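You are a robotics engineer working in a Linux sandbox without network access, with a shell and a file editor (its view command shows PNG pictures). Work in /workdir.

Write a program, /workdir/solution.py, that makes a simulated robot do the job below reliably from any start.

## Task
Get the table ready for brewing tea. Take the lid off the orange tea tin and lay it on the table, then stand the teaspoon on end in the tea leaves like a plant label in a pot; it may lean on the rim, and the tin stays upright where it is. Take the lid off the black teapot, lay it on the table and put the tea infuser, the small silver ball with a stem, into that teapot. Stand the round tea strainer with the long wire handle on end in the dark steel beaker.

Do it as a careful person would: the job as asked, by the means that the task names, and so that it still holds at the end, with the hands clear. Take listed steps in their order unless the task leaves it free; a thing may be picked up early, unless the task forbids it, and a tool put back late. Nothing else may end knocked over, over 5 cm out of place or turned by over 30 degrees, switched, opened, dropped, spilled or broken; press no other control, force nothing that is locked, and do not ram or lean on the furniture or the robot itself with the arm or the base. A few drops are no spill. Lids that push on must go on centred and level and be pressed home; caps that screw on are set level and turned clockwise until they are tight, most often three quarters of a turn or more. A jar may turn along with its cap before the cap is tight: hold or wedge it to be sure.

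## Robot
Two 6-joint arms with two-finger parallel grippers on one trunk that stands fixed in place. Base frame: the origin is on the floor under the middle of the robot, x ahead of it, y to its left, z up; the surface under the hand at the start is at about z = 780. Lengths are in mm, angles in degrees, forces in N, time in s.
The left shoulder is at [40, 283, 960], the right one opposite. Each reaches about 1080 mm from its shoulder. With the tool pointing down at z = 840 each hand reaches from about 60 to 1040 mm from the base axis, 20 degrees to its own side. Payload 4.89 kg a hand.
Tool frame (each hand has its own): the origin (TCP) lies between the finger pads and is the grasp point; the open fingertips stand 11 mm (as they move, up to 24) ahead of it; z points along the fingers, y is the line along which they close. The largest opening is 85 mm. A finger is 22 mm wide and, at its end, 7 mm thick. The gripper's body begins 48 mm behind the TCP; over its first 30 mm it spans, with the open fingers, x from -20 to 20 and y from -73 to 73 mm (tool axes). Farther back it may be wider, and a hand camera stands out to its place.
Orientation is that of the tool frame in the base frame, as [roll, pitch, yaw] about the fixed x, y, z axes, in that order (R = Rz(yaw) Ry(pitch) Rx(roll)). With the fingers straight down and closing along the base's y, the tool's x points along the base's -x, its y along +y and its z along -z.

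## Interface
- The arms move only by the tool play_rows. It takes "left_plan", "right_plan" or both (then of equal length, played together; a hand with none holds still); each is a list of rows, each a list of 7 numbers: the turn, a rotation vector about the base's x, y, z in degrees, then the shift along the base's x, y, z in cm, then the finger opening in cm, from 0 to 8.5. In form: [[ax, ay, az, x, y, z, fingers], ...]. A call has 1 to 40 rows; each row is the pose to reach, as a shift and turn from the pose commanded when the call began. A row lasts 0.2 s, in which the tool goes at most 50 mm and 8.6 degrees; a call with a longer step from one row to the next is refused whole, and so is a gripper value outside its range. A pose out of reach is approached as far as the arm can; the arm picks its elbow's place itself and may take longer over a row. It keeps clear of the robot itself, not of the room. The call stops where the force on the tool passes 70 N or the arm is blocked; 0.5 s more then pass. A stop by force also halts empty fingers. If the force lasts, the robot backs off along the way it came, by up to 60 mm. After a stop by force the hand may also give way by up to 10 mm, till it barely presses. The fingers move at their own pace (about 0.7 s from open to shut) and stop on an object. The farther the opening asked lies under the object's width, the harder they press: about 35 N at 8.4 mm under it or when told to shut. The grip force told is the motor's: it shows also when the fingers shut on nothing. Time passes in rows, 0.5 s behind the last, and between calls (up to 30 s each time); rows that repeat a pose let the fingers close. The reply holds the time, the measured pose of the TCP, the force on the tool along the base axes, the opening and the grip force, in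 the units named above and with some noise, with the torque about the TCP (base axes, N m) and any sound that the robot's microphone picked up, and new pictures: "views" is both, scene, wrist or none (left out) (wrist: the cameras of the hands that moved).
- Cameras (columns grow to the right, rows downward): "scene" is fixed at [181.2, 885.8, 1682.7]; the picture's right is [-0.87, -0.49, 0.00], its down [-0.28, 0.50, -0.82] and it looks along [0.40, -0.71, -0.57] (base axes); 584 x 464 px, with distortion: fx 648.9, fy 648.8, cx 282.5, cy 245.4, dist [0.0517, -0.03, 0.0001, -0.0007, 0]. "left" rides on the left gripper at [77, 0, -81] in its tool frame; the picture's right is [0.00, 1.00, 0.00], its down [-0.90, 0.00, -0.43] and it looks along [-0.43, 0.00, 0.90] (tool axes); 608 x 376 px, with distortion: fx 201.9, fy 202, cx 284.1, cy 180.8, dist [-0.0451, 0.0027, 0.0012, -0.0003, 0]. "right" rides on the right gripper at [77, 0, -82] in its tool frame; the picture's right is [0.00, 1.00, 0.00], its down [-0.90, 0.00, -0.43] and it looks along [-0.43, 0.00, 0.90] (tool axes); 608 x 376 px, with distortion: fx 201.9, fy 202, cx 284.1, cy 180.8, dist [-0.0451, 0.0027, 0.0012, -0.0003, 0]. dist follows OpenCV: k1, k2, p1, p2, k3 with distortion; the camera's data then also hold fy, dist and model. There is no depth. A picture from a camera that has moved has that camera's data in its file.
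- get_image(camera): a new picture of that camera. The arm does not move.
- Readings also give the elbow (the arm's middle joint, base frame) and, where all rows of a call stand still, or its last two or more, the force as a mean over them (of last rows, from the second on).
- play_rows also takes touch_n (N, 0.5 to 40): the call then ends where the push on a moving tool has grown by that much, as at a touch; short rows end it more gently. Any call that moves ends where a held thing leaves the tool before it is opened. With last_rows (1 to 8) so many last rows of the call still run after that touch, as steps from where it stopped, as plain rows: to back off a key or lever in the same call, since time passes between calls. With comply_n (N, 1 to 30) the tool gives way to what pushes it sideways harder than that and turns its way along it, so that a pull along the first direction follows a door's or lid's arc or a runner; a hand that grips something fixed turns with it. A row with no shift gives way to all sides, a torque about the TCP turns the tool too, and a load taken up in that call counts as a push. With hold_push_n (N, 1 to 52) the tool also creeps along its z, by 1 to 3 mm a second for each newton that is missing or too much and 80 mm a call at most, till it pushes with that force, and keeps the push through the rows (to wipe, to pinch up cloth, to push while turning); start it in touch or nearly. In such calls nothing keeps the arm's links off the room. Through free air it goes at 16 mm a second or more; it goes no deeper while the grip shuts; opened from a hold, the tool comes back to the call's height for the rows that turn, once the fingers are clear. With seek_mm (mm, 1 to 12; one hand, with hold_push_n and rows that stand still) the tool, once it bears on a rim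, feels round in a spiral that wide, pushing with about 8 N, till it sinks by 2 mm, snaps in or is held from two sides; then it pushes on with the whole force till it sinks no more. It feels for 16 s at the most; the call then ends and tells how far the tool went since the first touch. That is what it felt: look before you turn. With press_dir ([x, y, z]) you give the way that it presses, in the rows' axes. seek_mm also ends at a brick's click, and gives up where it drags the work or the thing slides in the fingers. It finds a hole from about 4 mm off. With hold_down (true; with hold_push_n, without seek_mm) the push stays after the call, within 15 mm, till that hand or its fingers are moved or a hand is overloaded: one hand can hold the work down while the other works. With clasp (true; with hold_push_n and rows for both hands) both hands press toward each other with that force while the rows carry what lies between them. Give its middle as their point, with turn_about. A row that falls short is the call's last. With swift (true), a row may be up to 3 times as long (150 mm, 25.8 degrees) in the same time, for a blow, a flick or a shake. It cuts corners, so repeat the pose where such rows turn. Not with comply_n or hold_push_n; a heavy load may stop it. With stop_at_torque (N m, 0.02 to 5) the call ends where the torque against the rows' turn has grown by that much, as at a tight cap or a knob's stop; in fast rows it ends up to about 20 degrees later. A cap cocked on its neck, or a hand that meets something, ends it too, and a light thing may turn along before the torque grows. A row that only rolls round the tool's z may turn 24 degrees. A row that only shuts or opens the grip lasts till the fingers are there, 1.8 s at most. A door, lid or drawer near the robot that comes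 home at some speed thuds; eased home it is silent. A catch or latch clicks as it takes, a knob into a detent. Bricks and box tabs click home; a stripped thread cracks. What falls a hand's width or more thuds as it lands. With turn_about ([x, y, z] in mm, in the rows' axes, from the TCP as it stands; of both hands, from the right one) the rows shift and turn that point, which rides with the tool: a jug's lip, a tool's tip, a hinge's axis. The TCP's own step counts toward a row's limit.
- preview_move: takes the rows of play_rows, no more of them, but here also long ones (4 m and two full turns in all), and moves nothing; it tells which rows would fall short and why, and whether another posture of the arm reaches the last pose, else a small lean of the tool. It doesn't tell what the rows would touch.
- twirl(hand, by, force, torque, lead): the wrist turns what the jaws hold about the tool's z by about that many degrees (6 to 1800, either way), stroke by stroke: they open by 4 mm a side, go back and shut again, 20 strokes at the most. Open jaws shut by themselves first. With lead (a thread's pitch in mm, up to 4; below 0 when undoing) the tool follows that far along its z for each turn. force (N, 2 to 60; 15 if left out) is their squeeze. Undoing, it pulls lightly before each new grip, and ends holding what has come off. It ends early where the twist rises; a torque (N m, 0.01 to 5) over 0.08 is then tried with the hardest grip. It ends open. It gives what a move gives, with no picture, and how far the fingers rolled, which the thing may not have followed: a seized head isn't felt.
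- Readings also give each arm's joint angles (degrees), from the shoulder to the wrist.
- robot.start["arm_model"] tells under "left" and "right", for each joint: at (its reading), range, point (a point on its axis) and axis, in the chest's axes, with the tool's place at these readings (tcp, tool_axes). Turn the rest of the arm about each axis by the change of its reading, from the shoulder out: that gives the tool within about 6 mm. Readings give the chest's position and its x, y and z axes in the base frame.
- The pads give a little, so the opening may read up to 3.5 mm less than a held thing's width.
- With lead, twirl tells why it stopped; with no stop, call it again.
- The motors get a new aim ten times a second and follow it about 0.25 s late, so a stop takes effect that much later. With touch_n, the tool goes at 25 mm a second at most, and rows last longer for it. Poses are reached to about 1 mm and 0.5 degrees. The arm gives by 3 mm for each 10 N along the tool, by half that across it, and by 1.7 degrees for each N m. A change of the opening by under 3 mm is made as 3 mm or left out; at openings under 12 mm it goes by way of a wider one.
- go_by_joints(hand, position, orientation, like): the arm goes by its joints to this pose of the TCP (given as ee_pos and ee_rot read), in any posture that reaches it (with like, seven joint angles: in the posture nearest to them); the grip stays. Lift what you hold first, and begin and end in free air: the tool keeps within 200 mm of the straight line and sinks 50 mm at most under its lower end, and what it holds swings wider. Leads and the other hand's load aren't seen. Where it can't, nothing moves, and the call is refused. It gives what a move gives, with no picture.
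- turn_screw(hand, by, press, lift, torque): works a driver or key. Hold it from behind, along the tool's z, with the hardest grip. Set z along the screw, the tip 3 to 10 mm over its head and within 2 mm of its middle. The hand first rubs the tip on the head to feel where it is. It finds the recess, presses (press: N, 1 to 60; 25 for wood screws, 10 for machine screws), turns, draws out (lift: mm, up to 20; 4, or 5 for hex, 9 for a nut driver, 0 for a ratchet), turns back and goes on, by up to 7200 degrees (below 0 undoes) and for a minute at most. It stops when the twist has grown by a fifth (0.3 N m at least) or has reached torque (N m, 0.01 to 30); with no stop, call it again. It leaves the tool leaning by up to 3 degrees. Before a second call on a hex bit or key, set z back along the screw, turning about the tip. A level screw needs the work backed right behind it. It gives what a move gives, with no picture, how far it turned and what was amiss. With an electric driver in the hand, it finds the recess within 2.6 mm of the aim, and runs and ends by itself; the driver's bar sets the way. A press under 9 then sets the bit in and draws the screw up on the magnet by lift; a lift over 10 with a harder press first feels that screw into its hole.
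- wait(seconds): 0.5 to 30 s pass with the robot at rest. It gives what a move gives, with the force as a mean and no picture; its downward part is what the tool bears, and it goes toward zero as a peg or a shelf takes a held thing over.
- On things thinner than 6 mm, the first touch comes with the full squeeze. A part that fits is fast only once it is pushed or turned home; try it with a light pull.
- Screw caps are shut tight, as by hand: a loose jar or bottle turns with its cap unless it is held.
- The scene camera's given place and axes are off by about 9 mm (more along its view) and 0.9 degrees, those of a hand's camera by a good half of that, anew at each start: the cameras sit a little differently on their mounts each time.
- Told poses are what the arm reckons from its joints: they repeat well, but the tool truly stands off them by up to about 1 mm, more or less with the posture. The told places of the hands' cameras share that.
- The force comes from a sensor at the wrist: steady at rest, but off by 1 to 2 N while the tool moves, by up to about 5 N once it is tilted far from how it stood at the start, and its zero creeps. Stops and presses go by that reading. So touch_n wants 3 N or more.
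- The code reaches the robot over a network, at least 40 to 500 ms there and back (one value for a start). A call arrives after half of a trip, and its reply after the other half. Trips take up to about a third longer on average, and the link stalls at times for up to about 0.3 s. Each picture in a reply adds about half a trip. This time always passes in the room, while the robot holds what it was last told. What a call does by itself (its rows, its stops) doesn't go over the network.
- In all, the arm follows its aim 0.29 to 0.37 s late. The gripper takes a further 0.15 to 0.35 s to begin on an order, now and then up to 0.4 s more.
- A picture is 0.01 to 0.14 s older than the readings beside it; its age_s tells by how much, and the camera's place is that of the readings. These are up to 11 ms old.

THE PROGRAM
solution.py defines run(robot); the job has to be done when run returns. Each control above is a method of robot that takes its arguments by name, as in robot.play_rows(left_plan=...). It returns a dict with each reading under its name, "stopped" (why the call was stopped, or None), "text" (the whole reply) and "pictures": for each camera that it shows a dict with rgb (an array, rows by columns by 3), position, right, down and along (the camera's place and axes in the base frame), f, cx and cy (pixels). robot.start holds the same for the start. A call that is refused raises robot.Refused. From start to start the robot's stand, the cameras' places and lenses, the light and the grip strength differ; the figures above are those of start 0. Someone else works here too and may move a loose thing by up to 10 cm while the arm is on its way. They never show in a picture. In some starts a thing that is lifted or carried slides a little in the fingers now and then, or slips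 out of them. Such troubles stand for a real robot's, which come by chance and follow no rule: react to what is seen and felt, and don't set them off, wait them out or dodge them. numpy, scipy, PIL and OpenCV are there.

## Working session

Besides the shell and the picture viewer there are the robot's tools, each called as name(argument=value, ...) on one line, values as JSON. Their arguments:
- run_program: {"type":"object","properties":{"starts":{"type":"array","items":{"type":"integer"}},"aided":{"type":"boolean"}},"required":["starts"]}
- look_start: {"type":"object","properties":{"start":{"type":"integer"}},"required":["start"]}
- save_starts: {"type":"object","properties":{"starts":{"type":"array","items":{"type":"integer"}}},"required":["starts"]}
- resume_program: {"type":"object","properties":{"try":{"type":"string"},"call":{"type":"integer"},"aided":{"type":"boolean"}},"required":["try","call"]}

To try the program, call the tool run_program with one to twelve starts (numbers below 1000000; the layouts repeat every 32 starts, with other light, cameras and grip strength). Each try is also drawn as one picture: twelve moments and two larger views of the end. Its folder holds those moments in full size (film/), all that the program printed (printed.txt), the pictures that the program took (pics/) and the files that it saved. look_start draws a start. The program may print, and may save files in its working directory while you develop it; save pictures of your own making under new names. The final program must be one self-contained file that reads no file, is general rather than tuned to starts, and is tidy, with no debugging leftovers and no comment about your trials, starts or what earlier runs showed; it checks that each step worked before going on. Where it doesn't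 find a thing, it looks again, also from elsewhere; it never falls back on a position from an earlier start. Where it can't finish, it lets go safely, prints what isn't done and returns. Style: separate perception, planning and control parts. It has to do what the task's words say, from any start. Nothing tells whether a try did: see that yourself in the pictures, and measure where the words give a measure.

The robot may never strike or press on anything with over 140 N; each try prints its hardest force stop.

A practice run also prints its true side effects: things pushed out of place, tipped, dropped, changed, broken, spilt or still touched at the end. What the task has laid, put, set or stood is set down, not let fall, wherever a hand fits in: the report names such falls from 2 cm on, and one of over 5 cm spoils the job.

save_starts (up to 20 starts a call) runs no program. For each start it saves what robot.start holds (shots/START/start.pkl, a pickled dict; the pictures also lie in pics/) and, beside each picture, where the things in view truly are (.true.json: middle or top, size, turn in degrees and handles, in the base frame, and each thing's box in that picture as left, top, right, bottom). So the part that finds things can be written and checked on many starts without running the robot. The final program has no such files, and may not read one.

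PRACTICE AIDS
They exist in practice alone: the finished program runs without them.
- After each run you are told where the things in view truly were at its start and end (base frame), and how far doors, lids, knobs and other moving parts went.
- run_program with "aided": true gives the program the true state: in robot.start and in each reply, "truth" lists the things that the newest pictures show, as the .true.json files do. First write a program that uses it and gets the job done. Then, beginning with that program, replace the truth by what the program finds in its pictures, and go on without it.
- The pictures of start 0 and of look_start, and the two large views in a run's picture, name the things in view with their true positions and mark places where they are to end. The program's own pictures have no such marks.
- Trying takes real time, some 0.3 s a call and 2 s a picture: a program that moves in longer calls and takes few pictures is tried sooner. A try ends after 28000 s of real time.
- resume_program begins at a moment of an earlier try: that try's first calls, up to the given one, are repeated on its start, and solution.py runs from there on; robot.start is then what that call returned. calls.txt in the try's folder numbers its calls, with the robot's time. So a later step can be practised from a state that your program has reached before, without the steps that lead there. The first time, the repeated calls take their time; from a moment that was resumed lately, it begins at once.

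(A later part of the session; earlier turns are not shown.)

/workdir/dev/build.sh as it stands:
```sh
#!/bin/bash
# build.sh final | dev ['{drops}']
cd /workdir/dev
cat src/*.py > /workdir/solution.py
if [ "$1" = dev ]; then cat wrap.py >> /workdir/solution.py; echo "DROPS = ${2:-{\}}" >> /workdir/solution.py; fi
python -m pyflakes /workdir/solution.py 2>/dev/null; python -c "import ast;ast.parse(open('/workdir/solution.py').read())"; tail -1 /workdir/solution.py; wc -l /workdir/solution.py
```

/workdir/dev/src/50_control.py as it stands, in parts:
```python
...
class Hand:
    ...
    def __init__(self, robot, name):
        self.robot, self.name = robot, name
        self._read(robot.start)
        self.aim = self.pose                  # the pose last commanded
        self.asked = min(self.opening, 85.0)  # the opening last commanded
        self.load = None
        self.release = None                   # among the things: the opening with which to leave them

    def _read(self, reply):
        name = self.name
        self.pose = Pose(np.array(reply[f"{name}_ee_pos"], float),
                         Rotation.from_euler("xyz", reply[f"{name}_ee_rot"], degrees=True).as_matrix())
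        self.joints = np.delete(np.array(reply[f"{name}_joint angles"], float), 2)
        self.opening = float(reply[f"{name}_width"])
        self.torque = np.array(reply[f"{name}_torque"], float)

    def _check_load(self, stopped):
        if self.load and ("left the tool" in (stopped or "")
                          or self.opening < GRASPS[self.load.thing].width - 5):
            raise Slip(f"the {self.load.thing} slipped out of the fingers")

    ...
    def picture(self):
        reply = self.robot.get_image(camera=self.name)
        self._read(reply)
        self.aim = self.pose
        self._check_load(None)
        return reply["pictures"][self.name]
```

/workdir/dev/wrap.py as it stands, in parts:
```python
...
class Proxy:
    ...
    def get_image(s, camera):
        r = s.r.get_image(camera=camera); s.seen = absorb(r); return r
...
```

```bash
cd /workdir/dev && cat src/40_planning.py wrap.py
```

```text
# =============================================================================
# Planning
# =============================================================================

ROW_STEP, ROW_TURN = 40.0, 7.5      # the longest row that is planned
AMPLE, LEAST = 25.0, 3.0            # clearances: all that is wanted, the least accepted
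HOVER = 50.0                        # a hand looks from this high over where it grips
TIN_APPROACH = (150, 110, 75, 40, 18, 0)    # stops on the way to holding the tin
CAMERA_AT, CAMERA_AIM = vec(77, 0, -81), unit(vec(-0.26, 0, 0.96))   # its clear line of sight


class Arm:
    """Kinematics of one arm, in its posture with the elbow up."""

    UPPER, FORE, ASIDE, WRIST, HAND = 425.0, 392.0, 134.0, 100.0, 242.0

    def __init__(self, name, start):
        model = start["arm_model"][name]
        self.side = 1 if name == "right" else -1
        self.base = np.array(start["chest position"]) + model["point"][0]
        self.limits = np.delete(np.array(model["range"]), 2, axis=0)
        self.limits[2, 0] = 8.0      # keep off the stretched elbow
        self.limits[4, 0] = 20.0     # and off the straight wrist

    def _plane(self, swing):
        along = level(self.side * swing)
        return along, np.cross(UP, along)

    def joints(self, pose):
        """The six joint angles for a tool pose, or None if it is out of reach."""
        x, z = pose.R[:, 0], pose.R[:, 2]
        wrist = pose.p - self.HAND * z - self.base
        radius = np.hypot(wrist[0], wrist[1])
        if radius < 2 * self.ASIDE:
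            return None
        swing = self.side * heading_of(wrist) - np.degrees(np.arcsin(self.ASIDE / radius))
        along, across = self._plane(swing)
        link = np.cross(z, across)
        link /= np.linalg.norm(link) + 1e-9
        r, _, h = np.array([along, across, UP]) @ (wrist - self.WRIST * link)
        cosine = (r * r + h * h - self.UPPER ** 2 - self.FORE ** 2) / (2 * self.UPPER * self.FORE)
        if abs(cosine) > 1:
            return None
        elbow = np.arccos(cosine)
        shoulder = np.arctan2(r, h) - np.arctan2(self.FORE * np.sin(elbow),
                                                 self.UPPER + self.FORE * cosine)
        pitch = shoulder + elbow - np.arctan2(link @ along, link[2]) + np.pi / 2
        bend = np.arctan2(z @ np.cross(across, link), self.side * z @ across)
        roll = self.side * np.arctan2(np.cross(-link, x) @ z, -link @ x)
        q = np.r_[swing, np.degrees([shoulder, elbow, pitch, bend, roll])]
        q[3] = (q[3] + 76) % 360 - 76
        inside = (q > self.limits[:, 0] + 1) & (q < self.limits[:, 1] - 1)
        return q if inside.all() else None

    def body(self, q):
        """The tool pose at these joint angles, and balls (x, y, z, r) that cover the arm."""
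        along, across = self._plane(q[0])
        inward = self.side * across

        def leaning(angle):
            return np.sin(np.radians(angle)) * along + np.cos(np.radians(angle)) * UP

        elbow = self.base + self.UPPER * leaning(q[1])
        first = elbow + self.FORE * leaning(q[1] + q[2]) + self.ASIDE * inward
        link = leaning(q[1] + q[2] - q[3] + 90)
        wrist = first + self.WRIST * link
        bend, roll = np.radians(q[4]), np.radians(self.side * q[5])
        z = np.cos(bend) * inward + np.sin(bend) * np.cross(across, link)
        x = -np.cos(roll) * link - np.sin(roll) * np.cross(z, link)
        tubes = ((self.base + 138 * inward, elbow + 138 * inward, 56, 9),
                 (elbow + 150 * inward, elbow + 20 * inward, 60, 4),
                 (elbow + 7 * inward, first - 127 * inward, 44, 11),
                 (first - 147 * inward, first + 5 * inward, 43, 6),
                 (first - 15 * link, wrist, 43, 5),
                 (wrist - 20 * z, wrist + 100 * z, 43, 5))
        balls = np.vstack([np.column_stack([np.linspace(a, b, n), np.full(n, r)])
                           for a, b, r, n in tubes])
        return Pose(wrist + self.HAND * z, np.column_stack([x, np.cross(z, x), z])), balls


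def gripper_balls(opening):
    """Balls that cover the gripper and its camera in the tool frame; the last four are the fingers."""
    half, tip = opening / 2, fingertip(opening)
    balls = [(0, 0, -120, 42), (0, 0, -90, 38), (0, -18, -66, 22), (0, 18, -66, 22),
             (83, 0, -95, 21), (55, 0, -108, 12)]
    for side in (-1, 1):
        balls += [(0, side * (half + 17), tip - 54, 19), (0, side * (45 + half / 4), -62, 19),
                  (0, side * 52, -84, 18)]
    balls += [(0, side * (half + 5), tip - back, 11) for side in (-1, 1) for back in (11, 28)]
    return np.array(balls, float)


def gap_between(balls, others):
    apart = np.linalg.norm(balls[:, None, :3] - others[None, :, :3], axis=2)
    return (apart - balls[:, None, 3] - others[None, :, 3]).min()


def gap_to_posts(balls, posts):
    """The gap between balls and upright cylinders (x, y, top, r) that stand on the table."""
    if not len(posts):
        return np.inf
    beside = np.linalg.norm(balls[:, None, :2] - posts[None, :, :2], axis=2) - posts[None, :, 3]
    above = balls[:, None, 2] - posts[None, :, 2]
    apart = np.where((beside > 0) & (above > 0), np.hypot(beside, above), np.maximum(beside, above))
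    return (apart - balls[:, None, 3]).min()


def gap_to_rim(pose, opening, rim):
    """The gap between the gripper's flat sides and the points of a vessel's rim."""
    x, y, z = pose.inverse().at(rim).T
    tip = fingertip(opening)
    return min(np.linalg.norm(np.maximum([abs(x) - thick, abs(y) - wide, z - front], 0), axis=0).min()
               for thick, wide, front in ((11, opening / 2 + 11, tip), (20, 73, tip - 38)))


def straight(start, goal, step=ROW_STEP, turn_step=ROW_TURN, about=None):
    """Poses a row apart on the straight way; it is the way of the point about (tool frame)."""
    about = np.zeros(3) if about is None else about
    way, spin = goal.at(about) - start.at(about), turn_vector(goal.R @ start.R.T)
    rows = max(1, int(np.ceil(max(np.linalg.norm(goal.p - start.p) / step,
                                  np.linalg.norm(spin) / turn_step))))
    poses = []
    for part in np.arange(1, rows + 1) / rows:
        R = Rotation.from_rotvec(part * spin, degrees=True).as_matrix() @ start.R
        poses.append(Pose(start.at(about) + part * way - R @ about, R))
    return poses


def other_hand(name):
    return HANDS[1 - HANDS.index(name)]


def resting(name):
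    """Where a hand waits, clear of the work."""
    return Pose(vec(470, 400 if name == "left" else -400, TABLE + 340), aimed(0, 90))


def best(choices, room_of, what):
    """Of some pairs of cost and choice, the room and choice with most room for its cost."""
    score, chosen = -np.inf, None
    for cost, choice in sorted(choices, key=lambda pair: pair[0]):
        if AMPLE - cost <= score:
            break
        room = room_of(choice)
        if room >= LEAST and min(room, AMPLE) - cost > score:
            score, chosen = min(room, AMPLE) - cost, (room, choice)
    if chosen is None:
        raise NoRoom(f"there is no room to {what}")
    return chosen


def grips(thing, form):
    """Pairs of cost and tool pose, in the form's frame, with which a thing can be taken.

    A thing that lies is taken at a slant, so that the hand is above the vessel's
    rim once the thing has been turned on end.
    """
    if form.foot is not None and unit(form.head - form.foot)[2] < 0.5:
        ways = [(abs(tilt - 33) / 2.5, heading_of(form.head - form.foot), 90 + tilt)
                for tilt in range(-2, 44, 5)]
    elif form.symmetry == 90:
        ways = [(abs(slope - 90) / 3, heading, slope)
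                for heading in range(0, 360, 90) for slope in range(50, 131, 10)]
    else:
        ways = [((90 - slope) / 3, heading, slope) for heading in range(0, 360, 30) for slope in (90, 75)]
    grasp, found = GRASPS[thing], []
    for cost, heading, slope in ways:
        R = aimed(heading, slope)
        tip = form.head + grasp.depth * R[:, 2]
        tip[2] = max(tip[2], 11 * abs(R[2, 0]) - form.height)
        found.append((cost, Pose(tip - fingertip(grasp.width) * R[:, 2], R)))
    return found


def meets_table(pose, opening):
    """Whether the fingertips come down to the table at a tool pose."""
    return pose.at((0, 0, fingertip(opening)))[2] - 11 * abs(pose.R[2, 0]) < TABLE + 1


Standing = namedtuple("Standing", "before over inside down leant")
Standing.__doc__ = """Tool poses for standing a thing in a vessel, in the order that they come."""


class Planner:
    """Judges poses and finds paths among the things whose places are known."""

    def __init__(self, start, places, hands):
        self.arms = {name: Arm(name, start) for name in HANDS}
        self.places, self.hands = places, hands

    def posts(self, without=()):
        """Upright cylinders (x, y, top, r) that cover the known things."""
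        found = [moved_balls(pose, form.balls) + np.outer(form.balls[:, 4], (0, 0, 1, 0))
                 for thing, (form, pose) in self.places.items() if thing not in without]
        return np.vstack(found) if found else np.zeros((0, 4))

    def balls(self, name, pose, opening):
        """Balls over a whole arm at a tool pose, or None if that is out of reach."""
        q = self.arms[name].joints(pose)
        if q is None:
            return None
        return np.vstack([self.arms[name].body(q)[1], moved_balls(pose, gripper_balls(opening))])

    def present_balls(self, name):
        hand = self.hands[name]
        return np.vstack([self.arms[name].body(hand.joints)[1],
                          moved_balls(hand.pose, gripper_balls(hand.opening))])

    def room(self, name, poses, opening, without=(), load=None, other=None):
        """The least clearance over some tool poses; minus infinity if one is out of reach.

        without: things that may be touched; load: a held thing that has to stay
        clear too; other: balls of the other arm.
        """
        posts, least = self.posts(without), np.inf
        for pose in poses:
            balls = self.balls(name, pose, opening)
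            if balls is None:
                return -np.inf
            raised = balls[:-4]
            if load is not None:
                carried = moved_balls(pose @ load.held, load.form.balls)
                balls, raised = np.vstack([balls, carried]), np.vstack([raised, carried])
            least = min(least, (raised[:, 2] - raised[:, 3]).min() - TABLE, gap_to_posts(balls, posts))
            if other is not None:
                least = min(least, gap_between(balls, other) - 12)
        return least

    def effort(self, name, pose):
        """A cost for reaching far and for twisting the wrist."""
        q = self.arms[name].joints(pose)
        return np.inf if q is None else np.linalg.norm(pose.p - self.arms[name].base) / 40 + abs(q[5]) / 45

    # ----- paths -----

    def _raised(self, name, pose, height):
        """The pose lifted to a height, and drawn in as far as the arm needs for that."""
        arm = self.arms[name]
        inward = unit((arm.base - pose.p) * (1, 1, 0))
        for drawn in range(0, 300, 20):
            lifted = pose.shifted(max(0, height - pose.p[2]) * UP + drawn * inward)
            if arm.joints(lifted) is not None:
                return lifted
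        return pose

    def _by_joints(self, name, a, b):
        """Poses a row apart on the way from joint angles a to b."""
        arm = self.arms[name]
        rows = 1
        while True:
            poses = [arm.body(q)[0] for q in np.linspace(a, b, rows + 1)]
            excess = max(max(np.linalg.norm(v.p - u.p) / ROW_STEP,
                             np.linalg.norm(turn_vector(v.R @ u.R.T)) / ROW_TURN)
                         for u, v in zip(poses, poses[1:]))
            if excess <= 1:
                return poses[1:]
            rows = max(rows + 1, int(rows * excess))

    def path(self, name, goal):
        """The lowest roomy path from where a hand is to a goal."""
        arm, hand = self.arms[name], self.hands[name]
        other, opening = self.present_balls(other_hand(name)), max(hand.opening, hand.asked)
        if arm.joints(goal) is None:
            raise NoRoom(f"the {name} hand cannot reach its goal")

        def room(poses):
            return self.room(name, poses, opening, load=hand.load, other=other)

        wanted = min(AMPLE, room([hand.pose]), room([goal])) - 2
        ways = [[]]
        for height in TABLE + np.array([120, 160, 200, 250, 300, 360, 420]):
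            if height > min(hand.pose.p[2], goal.p[2]):
                ways.append([self._raised(name, pose, height) for pose in (hand.pose, goal)])
        ways.append([*ways[-1][:1], resting(name), *ways[-1][1:]])
        tried = []
        for way in ways:
            stops = [hand.joints] + [arm.joints(pose) for pose in way + [goal]]
            stops = [q for q in stops if q is not None]
            poses = [pose for a, b in zip(stops, stops[1:]) if np.abs(b - a).max() > 0.2
                     for pose in self._by_joints(name, a, b)] or [goal]
            if room(poses) >= max(wanted, 0):
                return poses
            tried.append((len(tried) / 2, poses))
        return best(tried, room, f"move the {name} hand")[1]

    # ----- poses to work from -----

    def view(self, point, distance, heading=0):
        """A hand and a pose from which its camera sees a point from about that far."""
        choices = []
        for name, slope, swing, further in product(HANDS, (90, 75, 60), (0, -30, 30), (0, 40, 90)):
            R = aimed(heading + swing, slope)
            pose = Pose(point - R @ (CAMERA_AT + (distance + further) * CAMERA_AIM), R)
            cost = ((90 - slope) + abs(swing) + further) / 10 + self.effort(name, pose)
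            choices.append((cost + 10 * bool(self.hands[name].load), (name, pose)))
        return best(choices, lambda choice: self.room(choice[0], choice[1:], 85,
                                                      load=self.hands[choice[0]].load), "look")[1]

    def tin_grips(self):
        """Hand and grip that hold the tin, and those that pull its lid; both in the lid's frame."""
        form, lid = self.places["tin lid"]
        holding = [(abs(slope - 35) / 3, Pose((height - LID_SEAT) * UP - 18 * level(heading),
                                              aimed(heading, slope)))
                   for heading in range(0, 360, 90)
                   for slope, height in ((35, 55), (42, 55), (42, 50), (30, 58), (25, 62))]

        def feasible(grips, way):
            for name, (cost, grip) in product(HANDS, grips):
                poses = way(lid @ grip)
                room = self.room(name, poses, 85, without=("tin", "tin lid"))
                if room >= LEAST:
                    yield cost, name, grip, room, np.vstack([self.balls(name, pose, 85) for pose in poses])

        holds = feasible(holding, lambda pose: [pose.backed(by) for by in (150, 75, 0)])
        pulls = feasible(grips("tin lid", form), lambda pose: [pose.shifted(HOVER * UP), pose])
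        pairs = [(hold[0] + pull[0], (hold[1:], pull[1:]))
                 for hold, pull in product(holds, pulls) if hold[1] != pull[1]]

        def room(pair):
            (*_, hold_room, hold_balls), (*_, pull_room, pull_balls) = pair
            return min(hold_room, pull_room, gap_between(hold_balls, pull_balls) - 12)

        hold, pull = best(pairs, room, "hold the tin with both hands")[1]
        return hold[:2], pull[:2]

    def grip(self, thing):
        """The best hand and grip for a thing, with a view to where it goes; in its form's frame."""
        form, place = self.places[thing]

        def room(choice):
            name, grip = choice
            pose = place @ grip
            least = self.room(name, [pose, pose.shifted(HOVER * UP)], GRASPS[thing].opening,
                              without=(thing, form.carrier))
            if least >= LEAST and thing in STANDS:
                try:
                    return min(least, self.standing(name, thing, form, grip.inverse())[0])
                except NoRoom:
                    return -np.inf
            return least

        choices = [(cost + self.effort(name, place @ grip), (name, grip))
                   for name, (cost, grip) in product(HANDS, grips(thing, form))]
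        return best(choices, room, f"take the {thing}")[1]

    def laying(self, name, is_bare):
        """The tool pose that lays a hand's load on the nearest free spot of the table."""
        hand, posts = self.hands[name], self.posts()
        now, balls = hand.pose @ hand.load.held, hand.load.form.balls
        radius = (np.linalg.norm(balls[:, :2], axis=1) + balls[:, 3]).max()
        spots = table_grid(now.p, 400, 20)[..., :2].reshape(-1, 2)
        among = (spots > posts[:, :2].min(axis=0) + radius - (0, 130)) & (spots < posts[:, :2].max(axis=0) + 130)
        free = (np.linalg.norm(spots[:, None] - posts[:, :2], axis=2) - posts[:, 3]).min(axis=1) - radius
        costs = (np.linalg.norm(spots - now.p[:2], axis=1) - 3 * np.minimum(free, 70)) / 20
        good, other = among.all(axis=1) & (free > 35), self.present_balls(other_hand(name))

        def pose_at(spot):
            return standing(*spot, now.yaw) @ hand.load.held.inverse()

        def room(spot):
            poses = [pose_at(spot).shifted(height * UP) for height in (0, HOVER, 110)]
            least = self.room(name, poses, 85, other=other)
            return least if least >= LEAST and is_bare(spot, radius + 10) else -np.inf

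        return pose_at(best(zip(costs[good], spots[good]), room, f"lay the {hand.load.thing} down")[1])

    def standing(self, name, thing, form, held):
        """The room and the poses for standing a thing, held so, on end in its vessel."""
        stand = STANDS[thing]
        vessel = self.places[stand.vessel].pose
        rim, foot = vessel.at(stand.rim), held.at(form.foot)
        on_end = Rotation.align_vectors([UP, level(0)], [unit(held.at(form.head) - foot), vec(-0.5, 0, 1)],
                                        weights=[np.inf, 1])[0].as_matrix()

        def poses(heading):
            R, ahead = turn(UP, heading) @ on_end, level(heading)
            over = Pose(vec(*vessel.p[:2], rim[0, 2] + 30) - R @ foot, R)
            down = Pose(vessel.p + stand.floor * UP + (stand.beyond - 0.8 * form.lean) * ahead - R @ foot, R)
            for _ in range(9):
                if gap_to_rim(down, stand.opening, rim) < 7:
                    down = down.shifted(2 * UP)
            return Standing(over.shifted(-60 * ahead), over, over.shifted(-45 * UP), down,
                            down.turned(turn(level(heading + 90), -form.lean), down.at(foot)))

        def room(heading):
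            way = poses(heading)
            if gap_to_rim(way.down, stand.opening, rim) < 3:
                return -np.inf
            least = self.room(name, [*way, way.leant.backed(60)], stand.opening, without=(stand.vessel, thing))
            return least - (way.down.at(foot)[2] - TABLE - stand.floor) / 2

        outward = heading_of(vessel.p - self.arms[name].base)
        least, heading = best([(abs(swing) / 15, outward + swing) for swing in range(-90, 91, 15)], room,
                              f"put the {thing} into the {stand.vessel}")
        return least, poses(heading)


# ---------------- development wrapper (not part of the final program) ----------------
import builtins, pickle, sys, time, random, traceback
LOG = open('log.txt', 'w')
def log(*a): builtins.print(*a, file=LOG, flush=True)
def print(*a): log('PRINT', *a); builtins.print(*a)
np.set_printoptions(suppress=True, precision=1, linewidth=220)
TRUE = {"tin":"tea tin","tin lid":"lid","spoon":"teaspoon","strainer":"tea strainer","beaker":"steel beaker","teapot":"dark teapot","teapot lid":"teapot lid","infuser":"tea infuser"}
class Dev: truth = {}; n = 0; job = None; t = 0; drops = {}
def stack(): return '/'.join(f.name for f in traceback.extract_stack() if f.name in ('survey','hunt','open_tin','take','grip','lay','set_down','let_go','enter','stand','clear','rest','has_fallen_in','withdraw','open_teapot','go','feel','fingers','move'))
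def absorb(reply):
    Dev.t = reply.get('time_s', Dev.t); new = []
    for t in reply.get('truth') or []:
        for k, n in TRUE.items():
            if t['name'] == n and 'centre' in t:
                old = Dev.truth.get(k); Dev.truth[k] = t; new.append(k)
                held = Dev.job and [h for h in Dev.job.hands.values() if h.load and h.load.thing == k]
                if old and not held and np.linalg.norm(np.array(old['centre']) - t['centre']) > 2.5:
                    log(f'   TRUTH {k} {old["centre"]} -> {t["centre"]} yaw {old["yaw"]} -> {t["yaw"]} tilt {t["tilt"]} z {t["foot_top_z"]}')
    return new
class Proxy:
    def __init__(s, r): s.r, s.start, s.Refused = r, r.start, r.Refused; absorb(r.start)
    def wait(s, **k): return s.r.wait(**k)
    def get_image(s, camera):
        r = s.r.get_image(camera=camera); s.seen = absorb(r); return r
    def play_rows(s, **k):
        name = 'left' if 'left_plan' in k else 'right'; h = Dev.job.hands[name]; rows = k[name + '_plan']; forced = None
        if h.load and h.load.thing in Dev.drops and h.asked == 0:
            left = Dev.drops[h.load.thing]
            if left < len(rows):
                del Dev.drops[h.load.thing]; n = max(1, left); k[name + '_plan'] = rows[:n]
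                s.r.play_rows(**k); s.r.play_rows(**{name + '_plan': [[0] * 6 + [min(8.5, h.opening / 10 + 1.3)]] * 4}, views='none')
                k = {name + '_plan': [[0] * 7] * 4, 'views': 'none'}; forced = 'the held thing left the tool'; log('INJECTED DROP', h.load.thing)
            else: Dev.drops[h.load.thing] -= len(rows)
        r = dict(s.r.play_rows(**k)); Dev.t = r['time_s']; r['stopped'] = forced or r['stopped']
        e = np.array(r[name + '_ee_pos']) - h.aim.p - 10 * np.array(rows[-1][3:6])
        log(f"{Dev.t:6.1f} {name[0]} {stack()} n{len(rows)} at {np.array(r[name + '_ee_pos'])} e {e} w {r[name + '_width']} F {np.array(r[name + '_ft_force'])} {'STOP ' + r['stopped'] if r['stopped'] else ''}")
        return r
_add, _note, _search, _find, _stands, _stays, _cal, _bare = Sight.add, Sight.note, Sight._nearby, Sight.find, Sight.stands, Sight.stays, calibrate, Sight.is_bare
CENTRE = {'spoon': (-47, 0, 7), 'strainer': (-45.5, 0, 24), 'infuser': (0, 0, 55), 'tin lid': (0, 0, 9), 'teapot lid': (0, 0, 18), 'tin': (0, 0, 56), 'beaker': (0, 0, 52), 'teapot': (3, 0, 53)}
def add(s, hand, picture):
    v = _add(s, hand, picture); p = dict(picture)
    p.update(tag=stack(), hand=hand.name, truth=dict(Dev.truth), mount=s.mounts.get(hand.name), holding=hand.load and hand.load.thing,
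             places={k: (FORMS[k].index(f) if False else [g is f for g in FORMS[k]].index(True), q.p, q.R) for k, (f, q) in s.places.items()},
             tool={n: (x.pose.p, x.pose.R, x.opening, x.joints) for n, x in Dev.job.hands.items()})
    p['png'] = cv2.imencode('.png', np.asarray(p.pop('rgb')))[1].tobytes(); pickle.dump(p, open(f'd{Dev.n:03d}.pkl', 'wb'))
    log(f"{Dev.t:6.1f} PIC {Dev.n} {hand.name} {p['tag']}"); Dev.n += 1
    if hand.load and hand.load.thing in Dev.truth and hand.load.thing in getattr(Dev.proxy, 'seen', []):
        k = hand.load.thing; t = Dev.truth[k]
        log('   INHAND', k, hand.pose.inverse().at(t['centre']) - hand.load.held.at(CENTRE[k]), 'tilt', t['tilt'])
    return v
def note(s, thing, form, pose):
    _note(s, thing, form, pose); t = Dev.truth.get(thing); i = [g is form for g in FORMS[thing]].index(True)
    e = '' if not t else f"err {pose.at(CENTRE[thing] if (thing, i) != ('infuser', 1) else (-37.5, 0, 22)) - t['centre']} yaw {t['yaw']}"
    log(f'   note {thing}[{i}] {pose.p} yaw {pose.yaw:.1f} {e}')
def nearby(s, thing, view):
    m = _search(s, thing, view); log(f'   nearby {thing} fit {m.fit:.2f} off {offset(m.pose, s.places[thing].pose):.1f}'); return m
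def find(s, thing, views, around, reach, forms=None):
    t = time.process_time(); ok = _find(s, thing, views, around, reach, forms); f = ''
    if ok: form, q = s.places[thing]; f = round(float(form.look.fit(views, q.p[None], q.R[None])[0]), 2)
    log(f'   find {thing} {ok} {f} reach {reach} cpu {time.process_time() - t:.1f}'); return ok
def stands(s, thing, form, pose, views, *a):
    ok = _stands(s, thing, form, pose, views, *a); f = ''
    if ok: q = s.places[thing].pose; f = round(float(form.top.fit(views, q.p[None], q.R[None])[0]), 2)
    log('   stands', thing, ok, f, Dev.truth.get(thing)); return ok
def calibrate(views):
    e, n = _cal(views); log('   calibrate', e.round(2).tolist(), n); return e, n
def is_bare(s, spot, radius):
    b = _bare(s, spot, radius); log('   bare', spot, b); return b
Sight.add, Sight.note, Sight._nearby, Sight.find, Sight.stands, Sight.is_bare = add, note, nearby, find, stands, is_bare
_init = Job.__init__
def init(s, robot): Dev.job = s; _init(s, robot)
Job.__init__ = init
_run = run
def run(robot):
    Dev.proxy = Proxy(robot); rng = random.Random(float(robot.start['left_ee_pos'][0]))
    Dev.drops = {k: rng.randint(3, n) for k, n in DROPS.items()}
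    try: _run(Dev.proxy)
    except Exception: log(traceback.format_exc()); raise
    for k, t in Dev.truth.items(): log('END', t)
```

```bash
cd /workdir/dev && python - <<'E'
import re
p='src/50_control.py'; s=open(p).read()
s=s.replace('''        reply = self.robot.get_image(camera=self.name)
        self._read(reply)
        self.aim = self.pose
        self._check_load(None)
        return reply["pictures"][self.name]
''','''        self.aim = self.pose
        return self.robot.get_image(camera=self.name)["pictures"][self.name]
''')
open(p,'w').write(s)
E
./build.sh dev
```

```text
DROPS = {}
1538 /workdir/solution.py
```

run_program(starts=[18,20,21,23], aided=true)

```text
start 18: the program ran to its end; ended at 719 s after 327 calls; force stops 0; side effects: teaspoon was dropped, not set down; picture: runs/014_start18/film.png
truly, at the start (base frame, mm): tea strainer middle [580.0, 20.0, 804.0], turned 0.0 degrees; beaker top [750.0, 300.0, 784.0], turned -90.0 degrees; tea tin middle [830.0, 150.0, 836.0], turned -90.0 degrees; teaspoon middle [660.0, 180.0, 787.0], turned 90.0 degrees; teapot lid middle [780.0, -150.0, 896.0], turned -90.0 degrees; tea infuser middle [600.0, -150.0, 835.0], turned -90.0 degrees; steel beaker middle [750.0, 300.0, 833.0], turned -90.0 degrees; dark teapot middle [780.0, -147.0, 833.0], turned -90.0 degrees; lid middle [830.0, 150.0, 887.0], turned -90.0 degrees
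truly, at the end (base frame, mm): tea strainer middle [580.0, 19.0, 804.0], turned 1.0 degrees; beaker top [750.0, 300.0, 784.0], turned -90.0 degrees; tea tin middle [831.0, 151.0, 836.0], turned -90.0 degrees; teaspoon middle [656.0, 122.0, 788.0], turned 50.0 degrees; tea tin top [831.0, 151.0, 784.0], turned -90.0 degrees; teapot lid middle [681.0, -329.0, 798.0], turned -93.0 degrees; slab table guest end top [870.0, 0.0, 780.0], turned -90.0 degrees; tea infuser middle [634.0, -43.0, 810.0], turned -133.0 degrees; guest teapot top [780.0, -150.0, 787.0], turned -90.0 degrees; steel beaker middle [750.0, 300.0, 833.0], turned -90.0 degrees
Trouble: the fingers did not shut on the spoon as they should.
Trouble: the fingers did not shut on the spoon as they should.
Trouble: the fingers did not shut on the spoon as they should.
Trouble: the fingers did not shut on the spoon as they should.
Trouble: the spoon slipped out of the fingers.
Trouble: the infuser did not find its way into the teapot.
Trouble: the infuser did not find its way into the teapot.
Trouble: the infuser did not find its way into the teapot.
Trouble: the infuser slipped out of the fingers.
Trouble: there is no room to take the infuser.
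Trouble: there is no room to take the strainer.
Trouble: there is no room to take the strainer.
Trouble: there is no room to take the strainer.
Trouble: there is no room to take the strainer.
Trouble: there is no room to take the strainer.
Not done: stand the teaspoon in the tin; put the infuser into the teapot; stand the strainer in the beaker.

start 20: the program did not end by itself; ended at 184 s after 95 calls; force stops 0; side effects: none; picture: runs/014_start20/film.png
truly, at the start (base frame, mm): tea strainer middle [580.0, 20.0, 804.0], turned 0.0 degrees; beaker top [750.0, 300.0, 784.0], turned -90.0 degrees; tea tin middle [830.0, 150.0, 836.0], turned -90.0 degrees; teaspoon middle [660.0, 180.0, 787.0], turned 90.0 degrees; tea tin top [830.0, 150.0, 784.0], turned -90.0 degrees; teapot lid middle [780.0, -150.0, 896.0], turned -90.0 degrees; slab table guest end top [870.0, 0.0, 780.0], turned -90.0 degrees; tea infuser middle [600.0, -150.0, 835.0], turned -90.0 degrees; dark teapot middle [780.0, -147.0, 833.0], turned -90.0 degrees; steel beaker middle [750.0, 300.0, 833.0], turned -90.0 degrees; lid middle [830.0, 150.0, 887.0], turned -90.0 degrees
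truly, at the end (base frame, mm): tea strainer middle [580.0, 20.0, 804.0], turned 0.0 degrees; beaker top [750.0, 300.0, 784.0], turned -90.0 degrees; tea tin middle [830.0, 150.0, 836.0], turned -90.0 degrees; teaspoon middle [661.0, 180.0, 787.0], turned 83.0 degrees; tea tin top [830.0, 150.0, 784.0], turned -90.0 degrees; teapot lid middle [780.0, -150.0, 896.0], turned -90.0 degrees; slab table guest end top [870.0, 0.0, 780.0], turned -90.0 degrees; tea infuser middle [600.0, -150.0, 835.0], turned -90.0 degrees; steel beaker middle [750.0, 300.0, 833.0], turned -90.0 degrees; dark teapot middle [780.0, -147.0, 833.0], turned -90.0 degrees; lid middle [891.0, 411.0, 789.0], turned -89.0 degrees
Trouble: the tin lid slipped out of the fingers.
Trouble: the fingers did not shut on the spoon as they should.
Trouble: the fingers did not shut on the spoon as they should.

start 21: the program ran to its end; ended at 1049 s after 410 calls; force stops 0; side effects: none; picture: runs/014_start21/film.png
truly, at the start (base frame, mm): tea strainer middle [580.0, 20.0, 804.0], turned 0.0 degrees; beaker top [750.0, 300.0, 784.0], turned -90.0 degrees; tea tin middle [830.0, 150.0, 836.0], turned -90.0 degrees; teaspoon middle [660.0, 180.0, 787.0], turned 90.0 degrees; tea tin top [830.0, 150.0, 784.0], turned -90.0 degrees; teapot lid middle [780.0, -150.0, 896.0], turned -90.0 degrees; tea infuser middle [600.0, -150.0, 835.0], turned -90.0 degrees; dark teapot middle [780.0, -147.0, 833.0], turned -90.0 degrees; steel beaker middle [750.0, 300.0, 833.0], turned -90.0 degrees
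truly, at the end (base frame, mm): tea strainer middle [720.0, 305.0, 877.0], turned -12.0 degrees; beaker top [750.0, 300.0, 784.0], turned -90.0 degrees; tea tin middle [831.0, 148.0, 836.0], turned -90.0 degrees; teaspoon middle [644.0, 224.0, 787.0], turned 89.0 degrees; tea tin top [831.0, 148.0, 784.0], turned -90.0 degrees; teapot lid middle [660.0, -270.0, 798.0], turned -94.0 degrees; slab table guest end top [870.0, 0.0, 780.0], turned -90.0 degrees; tea infuser middle [604.0, -244.0, 802.0], turned -86.0 degrees; guest teapot top [780.0, -150.0, 787.0], turned -90.0 degrees; steel beaker middle [750.0, 300.0, 833.0], turned -90.0 degrees
Trouble: the fingers did not shut on the spoon as they should.
Trouble: the fingers did not shut on the spoon as they should.
Trouble: the fingers did not shut on the spoon as they should.
Trouble: the spoon slipped out of the fingers.
Trouble: the fingers did not shut on the spoon as they should.
Trouble: the infuser did not find its way into the teapot.
Trouble: the infuser did not find its way into the teapot.
Trouble: the infuser did not find its way into the teapot.
Trouble: the infuser did not find its way into the teapot.
Trouble: the infuser slipped out of the fingers.
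Not done: stand the teaspoon in the tin; put the infuser into the teapot.

start 23: the program ran to its end; ended at 941 s after 426 calls; force stops 0; side effects: none; picture: runs/014_start23/film.png
truly, at the start (base frame, mm): tea strainer middle [580.0, 20.0, 804.0], turned 0.0 degrees; beaker top [750.0, 300.0, 784.0], turned -90.0 degrees; tea tin middle [830.0, 150.0, 836.0], turned -90.0 degrees; teaspoon middle [660.0, 180.0, 787.0], turned 90.0 degrees; tea tin top [830.0, 150.0, 784.0], turned -90.0 degrees; teapot lid middle [780.0, -150.0, 896.0], turned -90.0 degrees; slab table guest end top [870.0, 0.0, 780.0], turned -90.0 degrees; tea infuser middle [600.0, -150.0, 835.0], turned -90.0 degrees; dark teapot middle [780.0, -147.0, 833.0], turned -90.0 degrees
truly, at the end (base frame, mm): tea strainer middle [774.0, 290.0, 876.0], turned -13.0 degrees; beaker top [750.0, 300.0, 784.0], turned -90.0 degrees; tea tin middle [831.0, 149.0, 836.0], turned -90.0 degrees; teaspoon middle [650.0, 275.0, 787.0], turned 94.0 degrees; tea tin top [831.0, 149.0, 784.0], turned -90.0 degrees; teapot lid middle [681.0, -331.0, 798.0], turned -90.0 degrees; slab table guest end top [870.0, 0.0, 780.0], turned -90.0 degrees; tea infuser middle [786.0, -148.0, 842.0], turned -24.0 degrees; steel beaker middle [750.0, 300.0, 833.0], turned -90.0 degrees
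Trouble: the fingers did not shut on the spoon as they should.
Trouble: the fingers did not shut on the spoon as they should.
Trouble: the fingers did not shut on the spoon as they should.
Trouble: the fingers did not shut on the spoon as they should.
Trouble: the fingers did not shut on the spoon as they should.
Trouble: the infuser did not find its way into the teapot.
Trouble: the infuser did not find its way into the teapot.
Trouble: the infuser slipped out of the fingers.
Trouble: the infuser is not seen standing in the teapot.
Trouble: the strainer slipped out of the fingers.
Trouble: the strainer is not seen standing in the beaker.
Not done: stand the teaspoon in the tin.
```

```bash
cd /workdir/runs && ls 014_start20 | head -30; sed -n 1,175p 014_start20/log.txt | cut -c1-220
```

```text
calls.txt
d000.pkl
d001.pkl
d002.pkl
d003.pkl
d004.pkl
d005.pkl
d006.pkl
d007.pkl
d008.pkl
d009.pkl
d010.pkl
d011.pkl
d012.pkl
d013.pkl
d014.pkl
d015.pkl
d016.pkl
d017.pkl
d018.pkl
d019.pkl
d020.pkl
d021.pkl
d022.pkl
d023.pkl
d024.pkl
d025.pkl
d026.pkl
d027.pkl
d028.pkl
   0.0 PIC 0 left survey
   0.0 PIC 1 right survey
   1.8 l survey/rest/go n5 at [ 470.   400.4 1119.6] e [-0.   0.4 -0.4] w 85.0 F [ 0.1  0.  -0.1] 
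   3.3 r survey/go n4 at [ 539.7 -199.5 1079.9] e [-0.3  0.5 -0.1] w 85.0 F [ 0.4 -0.6  0.3] 
   3.3 PIC 2 right survey
   5.5 r survey/go n7 at [ 760.6 -180.6 1030. ] e [ 0.6 -0.6 -0. ] w 85.0 F [ 0.3 -0.4  0.1] 
   5.5 PIC 3 right survey
   9.1 r survey/go n14 at [ 679.9 -200.2 1039.7] e [-0.1 -0.2 -0.3] w 85.0 F [ 0.2 -0.1  0. ] 
   9.1 PIC 4 right survey
  12.7 r survey/go n14 at [ 639.9 -198.9 1030.7] e [-0.1  1.1  0.7] w 85.0 F [1.1 0.2 0.1] 
  12.7 PIC 5 right survey
   calibrate [2.1, -2.9, -3.35, 0.05, -0.27, -0.72] 607
  17.1 r survey/rest/go n9 at [ 469.8 -399.9 1119.8] e [-0.2  0.1 -0.2] w 85.0 F [ 0.8 -0.2  0. ] 
  19.4 l survey/go n8 at [ 539.7  200.2 1080.4] e [-0.3  0.2  0.4] w 85.0 F [-0.7  1.2  0.4] 
  19.4 PIC 6 left survey
  21.6 l survey/go n7 at [ 760.4  180.1 1029.3] e [ 0.4  0.1 -0.7] w 85.0 F [-0.4  0.5  0.6] 
  21.6 PIC 7 left survey
  25.2 l survey/go n14 at [ 680.2  200.1 1040.1] e [0.2 0.1 0.1] w 85.0 F [0.2 0.1 0.3] 
  25.2 PIC 8 left survey
  28.8 l survey/go n14 at [ 639.6  200.2 1030.2] e [-0.4  0.2  0.2] w 85.0 F [-0.7  1.3  1.7] 
  28.8 PIC 9 left survey
   calibrate [2.95, 0.36, 2.53, 0.23, 0.07, 0.06] 624
   note tin lid[0] [831.8 149.8 878. ] yaw 0.0 err [ 1.8 -0.2  0. ] yaw -90.0
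   find tin lid True 0.59 reach 480 cpu 2.6
   note beaker[0] [750.8 300.2 780. ] yaw 0.0 err [ 0.8  0.2 -1. ] yaw -90.0
   find beaker True 0.75 reach 480 cpu 0.7
   note strainer[0] [625.5  20.5 780. ] yaw -0.8 err [0.  1.1 0. ] yaw 0.0
   find strainer True 0.66 reach 480 cpu 1.3
   note infuser[0] [ 600.5 -150.5  780. ] yaw 0.0 err [ 0.5 -0.5  0. ] yaw -90.0
   find infuser True 0.76 reach 480 cpu 0.3
   note teapot lid[0] [ 781.  -149.2  878. ] yaw 89.9 err [1.  0.8 0. ] yaw -90.0
   find teapot lid True 0.35 reach 480 cpu 2.5
   note spoon[0] [660.  226.5 780. ] yaw 90.6 err [ 0.5 -0.5  0. ] yaw 90.0
   find spoon True 0.64 reach 480 cpu 10.2
  53.7 l open_tin/go n22 at [814.6 154.7 964.2] e [ 0.2 -0.7 -0.4] w 85.0 F [0.2 0.8 0.6] 
  55.4 l open_tin/go n5 at [831.8 149.5 943.7] e [ 0.  -0.2 -0.4] w 85.0 F [-0.4  0.2  0.7] 
  55.4 PIC 10 left open_tin
   nearby tin lid fit 0.76 off 1.6
   note tin lid[0] [830.2 150.  878. ] yaw 0.0 err [0.2 0.  0. ] yaw -90.0
  60.7 r open_tin/go n22 at [700.2 149.7 930.1] e [-0.5 -0.3 -0.3] w 85.0 F [1.2 0.2 0.3] 
  60.7 PIC 11 left open_tin
   nearby tin lid fit 0.77 off 0.2
   note tin lid[0] [830.2 150.  878. ] yaw 0.3 err [0.2 0.  0. ] yaw -90.0
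  63.6 r open_tin/feel n10 at [730.2 148.8 903.6] e [-0.2 -0.6 -0. ] w 85.0 F [1.  0.4 0.3] 
  63.6 PIC 12 left open_tin
   nearby tin lid fit 0.77 off 0.6
   note tin lid[0] [830.2 149.8 878. ] yaw -0.3 err [ 0.2 -0.2  0. ] yaw -90.0
  66.3 r open_tin/feel n9 at [756.3 149.6 880.1] e [-0.1 -0.6 -0.1] w 85.0 F [1.3 0.7 0.3] 
  66.3 PIC 13 left open_tin
   nearby tin lid fit 0.78 off 0.5
   note tin lid[0] [830.4 150.  878. ] yaw 0.0 err [ 0.4 -0.   0. ] yaw -90.0
  69.0 r open_tin/feel n9 at [783.1 149.2 856.2] e [ 0.4 -0.8 -0.6] w 85.0 F [0.8 0.8 0.5] 
  69.0 PIC 14 left open_tin
   nearby tin lid fit 0.75 off 0.2
   note tin lid[0] [830.4 150.  878. ] yaw -0.3 err [ 0.4 -0.   0. ] yaw -90.0
  71.2 r open_tin/feel n6 at [799.2 149.  842.1] e [ 0.2 -1.2  0.1] w 85.0 F [1.2 0.7 0. ] 
  71.2 PIC 15 left open_tin
   nearby tin lid fit 0.74 off 0.2
   note tin lid[0] [830.4 150.  878. ] yaw 0.0 err [ 0.4 -0.   0. ] yaw -90.0
  73.1 r open_tin/feel n5 at [812.  149.6 829.7] e [-0.4 -0.4 -0.3] w 85.0 F [1.  0.4 0.1] 
  73.1 PIC 16 left open_tin
   nearby tin lid fit 0.75 off 0.4
   note tin lid[0] [830.4 149.7 878. ] yaw 0.3 err [ 0.4 -0.3  0. ] yaw -90.0
  75.0 r open_tin/fingers n3 at [811.9 149.6 830. ] e [-0.5 -0.4  0. ] w 73.5 F [0.9 0.8 0.3] 
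  75.0 PIC 17 left open_tin
   nearby tin lid fit 0.76 off 0.5
   note tin lid[0] [830.4 149.7 878. ] yaw 1.4 err [ 0.4 -0.3  0. ] yaw -90.0
  77.5 l open_tin/grip/feel n8 at [830.1 149.6 918.3] e [-0.3 -0.1  0.2] w 85.0 F [0.2 0.  0.8] 
  77.5 PIC 18 left open_tin/grip
   nearby tin lid fit 0.68 off 0.2
   note tin lid[0] [830.4 149.7 878. ] yaw 1.0 err [ 0.4 -0.3  0. ] yaw -90.0
  78.8 l open_tin/grip/feel n2 at [830.  149.6 918.3] e [-0.4 -0.1  0. ] w 85.0 F [0.3 0.4 0.6] 
  81.1 l open_tin/grip/feel n8 at [830.5 149.7 894. ] e [ 0.1 -0.  -0.1] w 85.0 F [0.2 0.6 0.1] 
  81.1 PIC 19 left open_tin/grip
   nearby tin lid fit 0.59 off 0.2
   note tin lid[0] [830.4 149.7 878. ] yaw 1.4 err [ 0.4 -0.3  0. ] yaw -90.0
  83.2 l open_tin/grip/fingers n3 at [830.6 149.4 894.8] e [ 0.1 -0.3  0.8] w 81.9 F [-0.1  0.5  0.4] 
  85.3 l open_tin/move n7 at [830.7 149.9 906.2] e [0.2 0.2 0.2] w 81.9 F [-0.3  0.6  0. ] 
  87.0 l open_tin/move n5 at [830.8 149.9 943.9] e [ 0.3  0.2 -0.1] w 81.9 F [-0.1  0.4  0.2] 
   bare [890.6 390.2] True
  92.4 l open_tin/lay/set_down/go n22 at [865.2 250.2 925.4] e [-0.4  0.3  0.2] w 81.9 F [0.2 0.2 0.2] 
  97.5 l open_tin/lay/set_down/go n22 at [887.2 354.1 906.6] e [ 0.4 -0.3  0.3] w 81.5 F [0.5 0.3 0.2] 
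 100.2 l open_tin/lay/set_down/go n10 at [891.2 390.2 831.9] e [0.4 0.3 0.1] w 70.7 F [0.3 0.3 0.1] STOP stopped in row 10 (left hand): the held thing left the tool; the commanded pose is now the measured one
PRINT Trouble: the tin lid slipped out of the fingers.
 105.1 l clear/let_go/fingers n3 at [891.2 390.2 831.9] e [0. 0. 0.] w 85.0 F [0.2 0.3 0.4] 
 107.3 l clear/let_go/move n8 at [890.7 390.1 892.1] e [-0.4 -0.5  0.2] w 85.0 F [ 0.   0.1 -0.2] 
 112.5 l clear/rest/go n22 at [ 544.9  409.3 1119.7] e [ 0.4 -0.1 -0.5] w 85.0 F [-0.1  0.2  0. ] 
 114.2 l clear/rest/go n5 at [ 470.2  399.4 1120.3] e [ 0.2 -0.6  0.3] w 85.0 F [0.2 0.5 0.8] 
 115.9 r clear/let_go/fingers n3 at [812.  149.5 829.9] e [-0.4 -0.5 -0.1] w 84.7 F [0.9 0.2 0.6] 
 117.9 r clear/let_go/move n7 at [767.7 149.7 869.6] e [-0.1 -0.3 -0.5] w 84.7 F [ 1.7  0.8 -0.1] 
 123.2 r open_tin/hunt/rest/go n22 at [ 548.8 -377.4 1118.9] e [-0.9 -0.2 -0.2] w 84.7 F [ 0.7 -0.3 -0.5] 
 124.7 r open_tin/hunt/rest/go n4 at [ 469.6 -399.8 1119.9] e [-0.4  0.2 -0.1] w 84.7 F [-0.1 -0.5 -0.1] 
 128.2 l open_tin/hunt/go n14 at [897.3 389.9 959.2] e [-0.2 -0.5 -0.4] w 85.0 F [0.  0.6 0.5] 
   TRUTH tin lid [830.0, 150.0, 887.0] -> [890.0, 391.0, 789.0] yaw -90.0 -> -89.0 tilt 0 z [780.0, 798.0]
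 128.2 PIC 20 left open_tin/hunt
   nearby tin fit 0.32 off 4.5
   note tin lid[1] [892.  390.7 780. ] yaw 2.0 err [ 2.  -0.3  0. ] yaw -89.0
   find tin lid True 0.81 reach 170 cpu 0.3
 130.8 l open_tin/hunt/go n7 at [912.5 408.6 899.8] e [-0.5  0.3  0.4] w 85.0 F [0.3 0.  0.9] 
 130.8 PIC 21 left open_tin/hunt
   nearby tin fit 0.32 off 4.5
   nearby tin fit 0.00 off 19.1
   note tin lid[1] [891.8 390.9 780. ] yaw 1.4 err [ 1.8 -0.1  0. ] yaw -89.0
   find tin lid True 0.9 reach 60 cpu 0.5
 133.5 l open_tin/take/go n7 at [892.6 390.7 846.7] e [ 0.8 -0.2  0.6] w 85.0 F [-0.1  0.1  0.4] 
 133.5 PIC 22 left open_tin/take
   nearby tin lid fit 0.55 off 0.7
   note tin lid[1] [891.3 391.2 780. ] yaw 1.7 err [1.3 0.2 0. ] yaw -89.0
 136.0 l open_tin/take/grip/feel n8 at [891.3 391.6 819.4] e [ 0.   0.4 -0.7] w 85.0 F [0.  0.9 0.4] 
 136.0 PIC 23 left open_tin/take/grip
   nearby tin lid fit 0.55 off 0.6
   note tin lid[1] [891.5 391.2 780. ] yaw 1.0 err [1.5 0.2 0. ] yaw -89.0
 137.3 l open_tin/take/grip/feel n2 at [891.3 391.6 819.5] e [-0.2  0.4  0.1] w 85.0 F [-0.1  0.5  0.5] 
 139.4 l open_tin/take/grip/feel n7 at [890.9 391.1 796.4] e [-0.6 -0.1  0.3] w 85.0 F [-0.1  0.4  0. ] 
 139.4 PIC 24 left open_tin/take/grip
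   nearby tin lid fit 0.56 off 1.0
   note tin lid[1] [891.5 391.7 780. ] yaw 0.0 err [1.5 0.7 0. ] yaw -89.0
 141.5 l open_tin/take/grip/fingers n3 at [890.9 391.1 796.7] e [0.  0.  0.3] w 81.5 F [-0.3  0.6  0.3] 
 143.4 l open_tin/take/move n6 at [891.1 391.  846.7] e [ 0.2 -0.1  0.3] w 81.5 F [-0.1  0.3  0. ] 
   bare [891.7 391.6] False
   bare [891.7 411.6] True
 144.5 l open_tin/lay/set_down/go n2 at [890.9 411.  832. ] e [-0.2 -0.   0.3] w 81.5 F [0.1 0.4 0.2] 
 147.3 l open_tin/lay/set_down/feel n12 at [891.7 410.7 796.6] e [ 0.6 -0.3  7.9] w 81.5 F [0.4 1.2 1.8] STOP stopped in row 11 (left hand): the force on the tool changed by as much as was asked; the commanded pose now l
 148.8 l open_tin/lay/set_down/let_go/fingers n3 at [891.6 410.7 796.6] e [-0.1  0.   0. ] w 85.0 F [0.3 0.9 0.3] 
 150.9 l open_tin/lay/set_down/let_go/move n7 at [891.  410.8 856.7] e [-0.6 -0.1  0.1] w 85.0 F [-0.3  0.2 -0.3] 
   note tin lid[1] [892.3 411.3 780. ] yaw 0.1 err [ 2.3 20.3  0. ] yaw -89.0
   TRUTH tin lid [890.0, 391.0, 789.0] -> [891.0, 411.0, 789.0] yaw -89.0 -> -89.0 tilt 0 z [780.0, 798.0]
 150.9 PIC 25 left open_tin/lay
   nearby tin lid fit 0.62 off 1.0
   note tin lid[1] [892.3 411.8 780. ] yaw 1.1 err [1.3 0.8 0. ] yaw -89.0
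 155.9 l stand/take/go n20 at [661.5 128.4 856.3] e [ 0.5  0.4 -0.3] w 28.3 F [ 0.7 -0.7  1.9] 
 155.9 PIC 26 left stand/take
   nearby spoon fit 0.72 off 1.1
   note spoon[0] [660.3 226.  780. ] yaw 91.6 err [ 1.6 -1.   0. ] yaw 90.0
 158.4 l stand/take/grip/feel n8 at [662.6 127.4 830.8] e [-0.4 -0.1  0.2] w 28.3 F [ 1.5 -0.4  2.1] 
 158.4 PIC 27 left stand/take/grip
   nearby spoon fit 0.73 off 1.6
   note spoon[0] [661.1 225.7 780. ] yaw 90.1 err [ 1.1 -1.3  0. ] yaw 90.0
 159.7 l stand/take/grip/feel n2 at [661.2 127.5 831. ] e [0.  0.2 0.2] w 28.3 F [ 1.8 -0.9  1.8] 
 161.9 l stand/take/grip/feel n8 at [661.5 127.3 806.4] e [0.3 0.  2.8] w 28.3 F [ 1.2 -1.4  3.3] STOP stopped in row 8 (left hand): the force on the tool changed by as much as was asked; the commanded pose now lies on t
 163.0 l stand/take/grip/move n2 at [661.3 127.5 807.6] e [-0.2  0.2  0. ] w 28.3 F [ 1.3 -1.2  2.3] 
 163.0 PIC 28 left stand/take/grip
   nearby spoon fit 0.67 off 0.4
   note spoon[0] [661.4 225.7 780. ] yaw 89.8 err [ 1.2 -1.3  0. ] yaw 90.0
 165.1 l stand/take/grip/fingers n3 at [661.4 126.9 809.1] e [ 0.1 -0.6  1.5] w 0.0 F [ 0.4 -1.9  6.8] 
PRINT Trouble: the fingers did not shut on the spoon as they should.
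 167.2 l clear/let_go/fingers n3 at [661.4 126.9 809.3] e [0.  0.  0.2] w 28.0 F [ 0.7 -0.7  2.2] 
 169.5 l clear/let_go/move n8 at [661.7  95.  857.8] e [ 0.2  0.9 -1.6] w 28.0 F [ 1.  -0.7  1.9] 
 170.6 l stand/take/go n2 at [660.4 126.7 856.5] e [-0.6 -0.6 -0.1] w 28.0 F [ 0.8 -1.2  2.2] 
   TRUTH spoon [660.0, 180.0, 787.0] -> [656.0, 180.0, 787.0] yaw 90.0 -> 83.0 tilt 0 z [780.0, 794.0]
 170.6 PIC 29 left stand/take
   nearby spoon fit 0.67 off 3.5
   note spoon[0] [661.9 226.5 780. ] yaw 84.6 err [ 1.5 -0.3  0. ] yaw 83.0
 173.1 l stand/take/grip/feel n8 at [652.9 128.9 830.8] e [0.2 0.4 0.2] w 28.0 F [ 0.3 -1.3  2.4] 
 173.1 PIC 30 left stand/take/grip
   nearby spoon fit 0.72 off 0.7
   note spoon[0] [661.8 226.  780. ] yaw 84.4 err [ 1.2 -0.8  0. ] yaw 83.0
 174.4 l stand/take/grip/feel n2 at [652.2 127.9 830.9] e [-0.  -0.1  0.1] w 28.0 F [ 0.8 -1.4  2.2] 
 176.6 l stand/take/grip/feel n8 at [652.3 127.8 806.3] e [ 0.1 -0.2  2.7] w 28.0 F [ 0.9 -1.   3.3] STOP stopped in row 8 (left hand): the force on the tool changed by as much as was asked; the commanded pose now lies o
 177.7 l stand/take/grip/move n2 at [652.6 127.9 807.5] e [0.3 0.1 0. ] w 28.0 F [ 1.4 -0.7  2.5] 
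 177.7 PIC 31 left stand/take/grip
   nearby spoon fit 0.64 off 1.3
   note spoon[0] [662.7 226.4 780. ] yaw 83.6 err [ 1.5 -0.3  0. ] yaw 83.0
 179.6 l stand/take/grip/fingers n3 at [652.5 127.1 809.3] e [-0.1 -0.8  1.8] w 0.0 F [ 0.1 -1.7  7. ] 
PRINT Trouble: the fingers did not shut on the spoon as they should.
 182.1 l clear/let_go/fingers n3 at [652.6 127.1 809.5] e [0.1 0.  0.2] w 28.0 F [ 0.6 -0.9  2.9] 
 184.3 l clear/let_go/move n8 at [649.6  95.5 858.2] e [ 0.5  0.6 -1.6] w 28.0 F [ 0.9 -0.5  2.3] 
```

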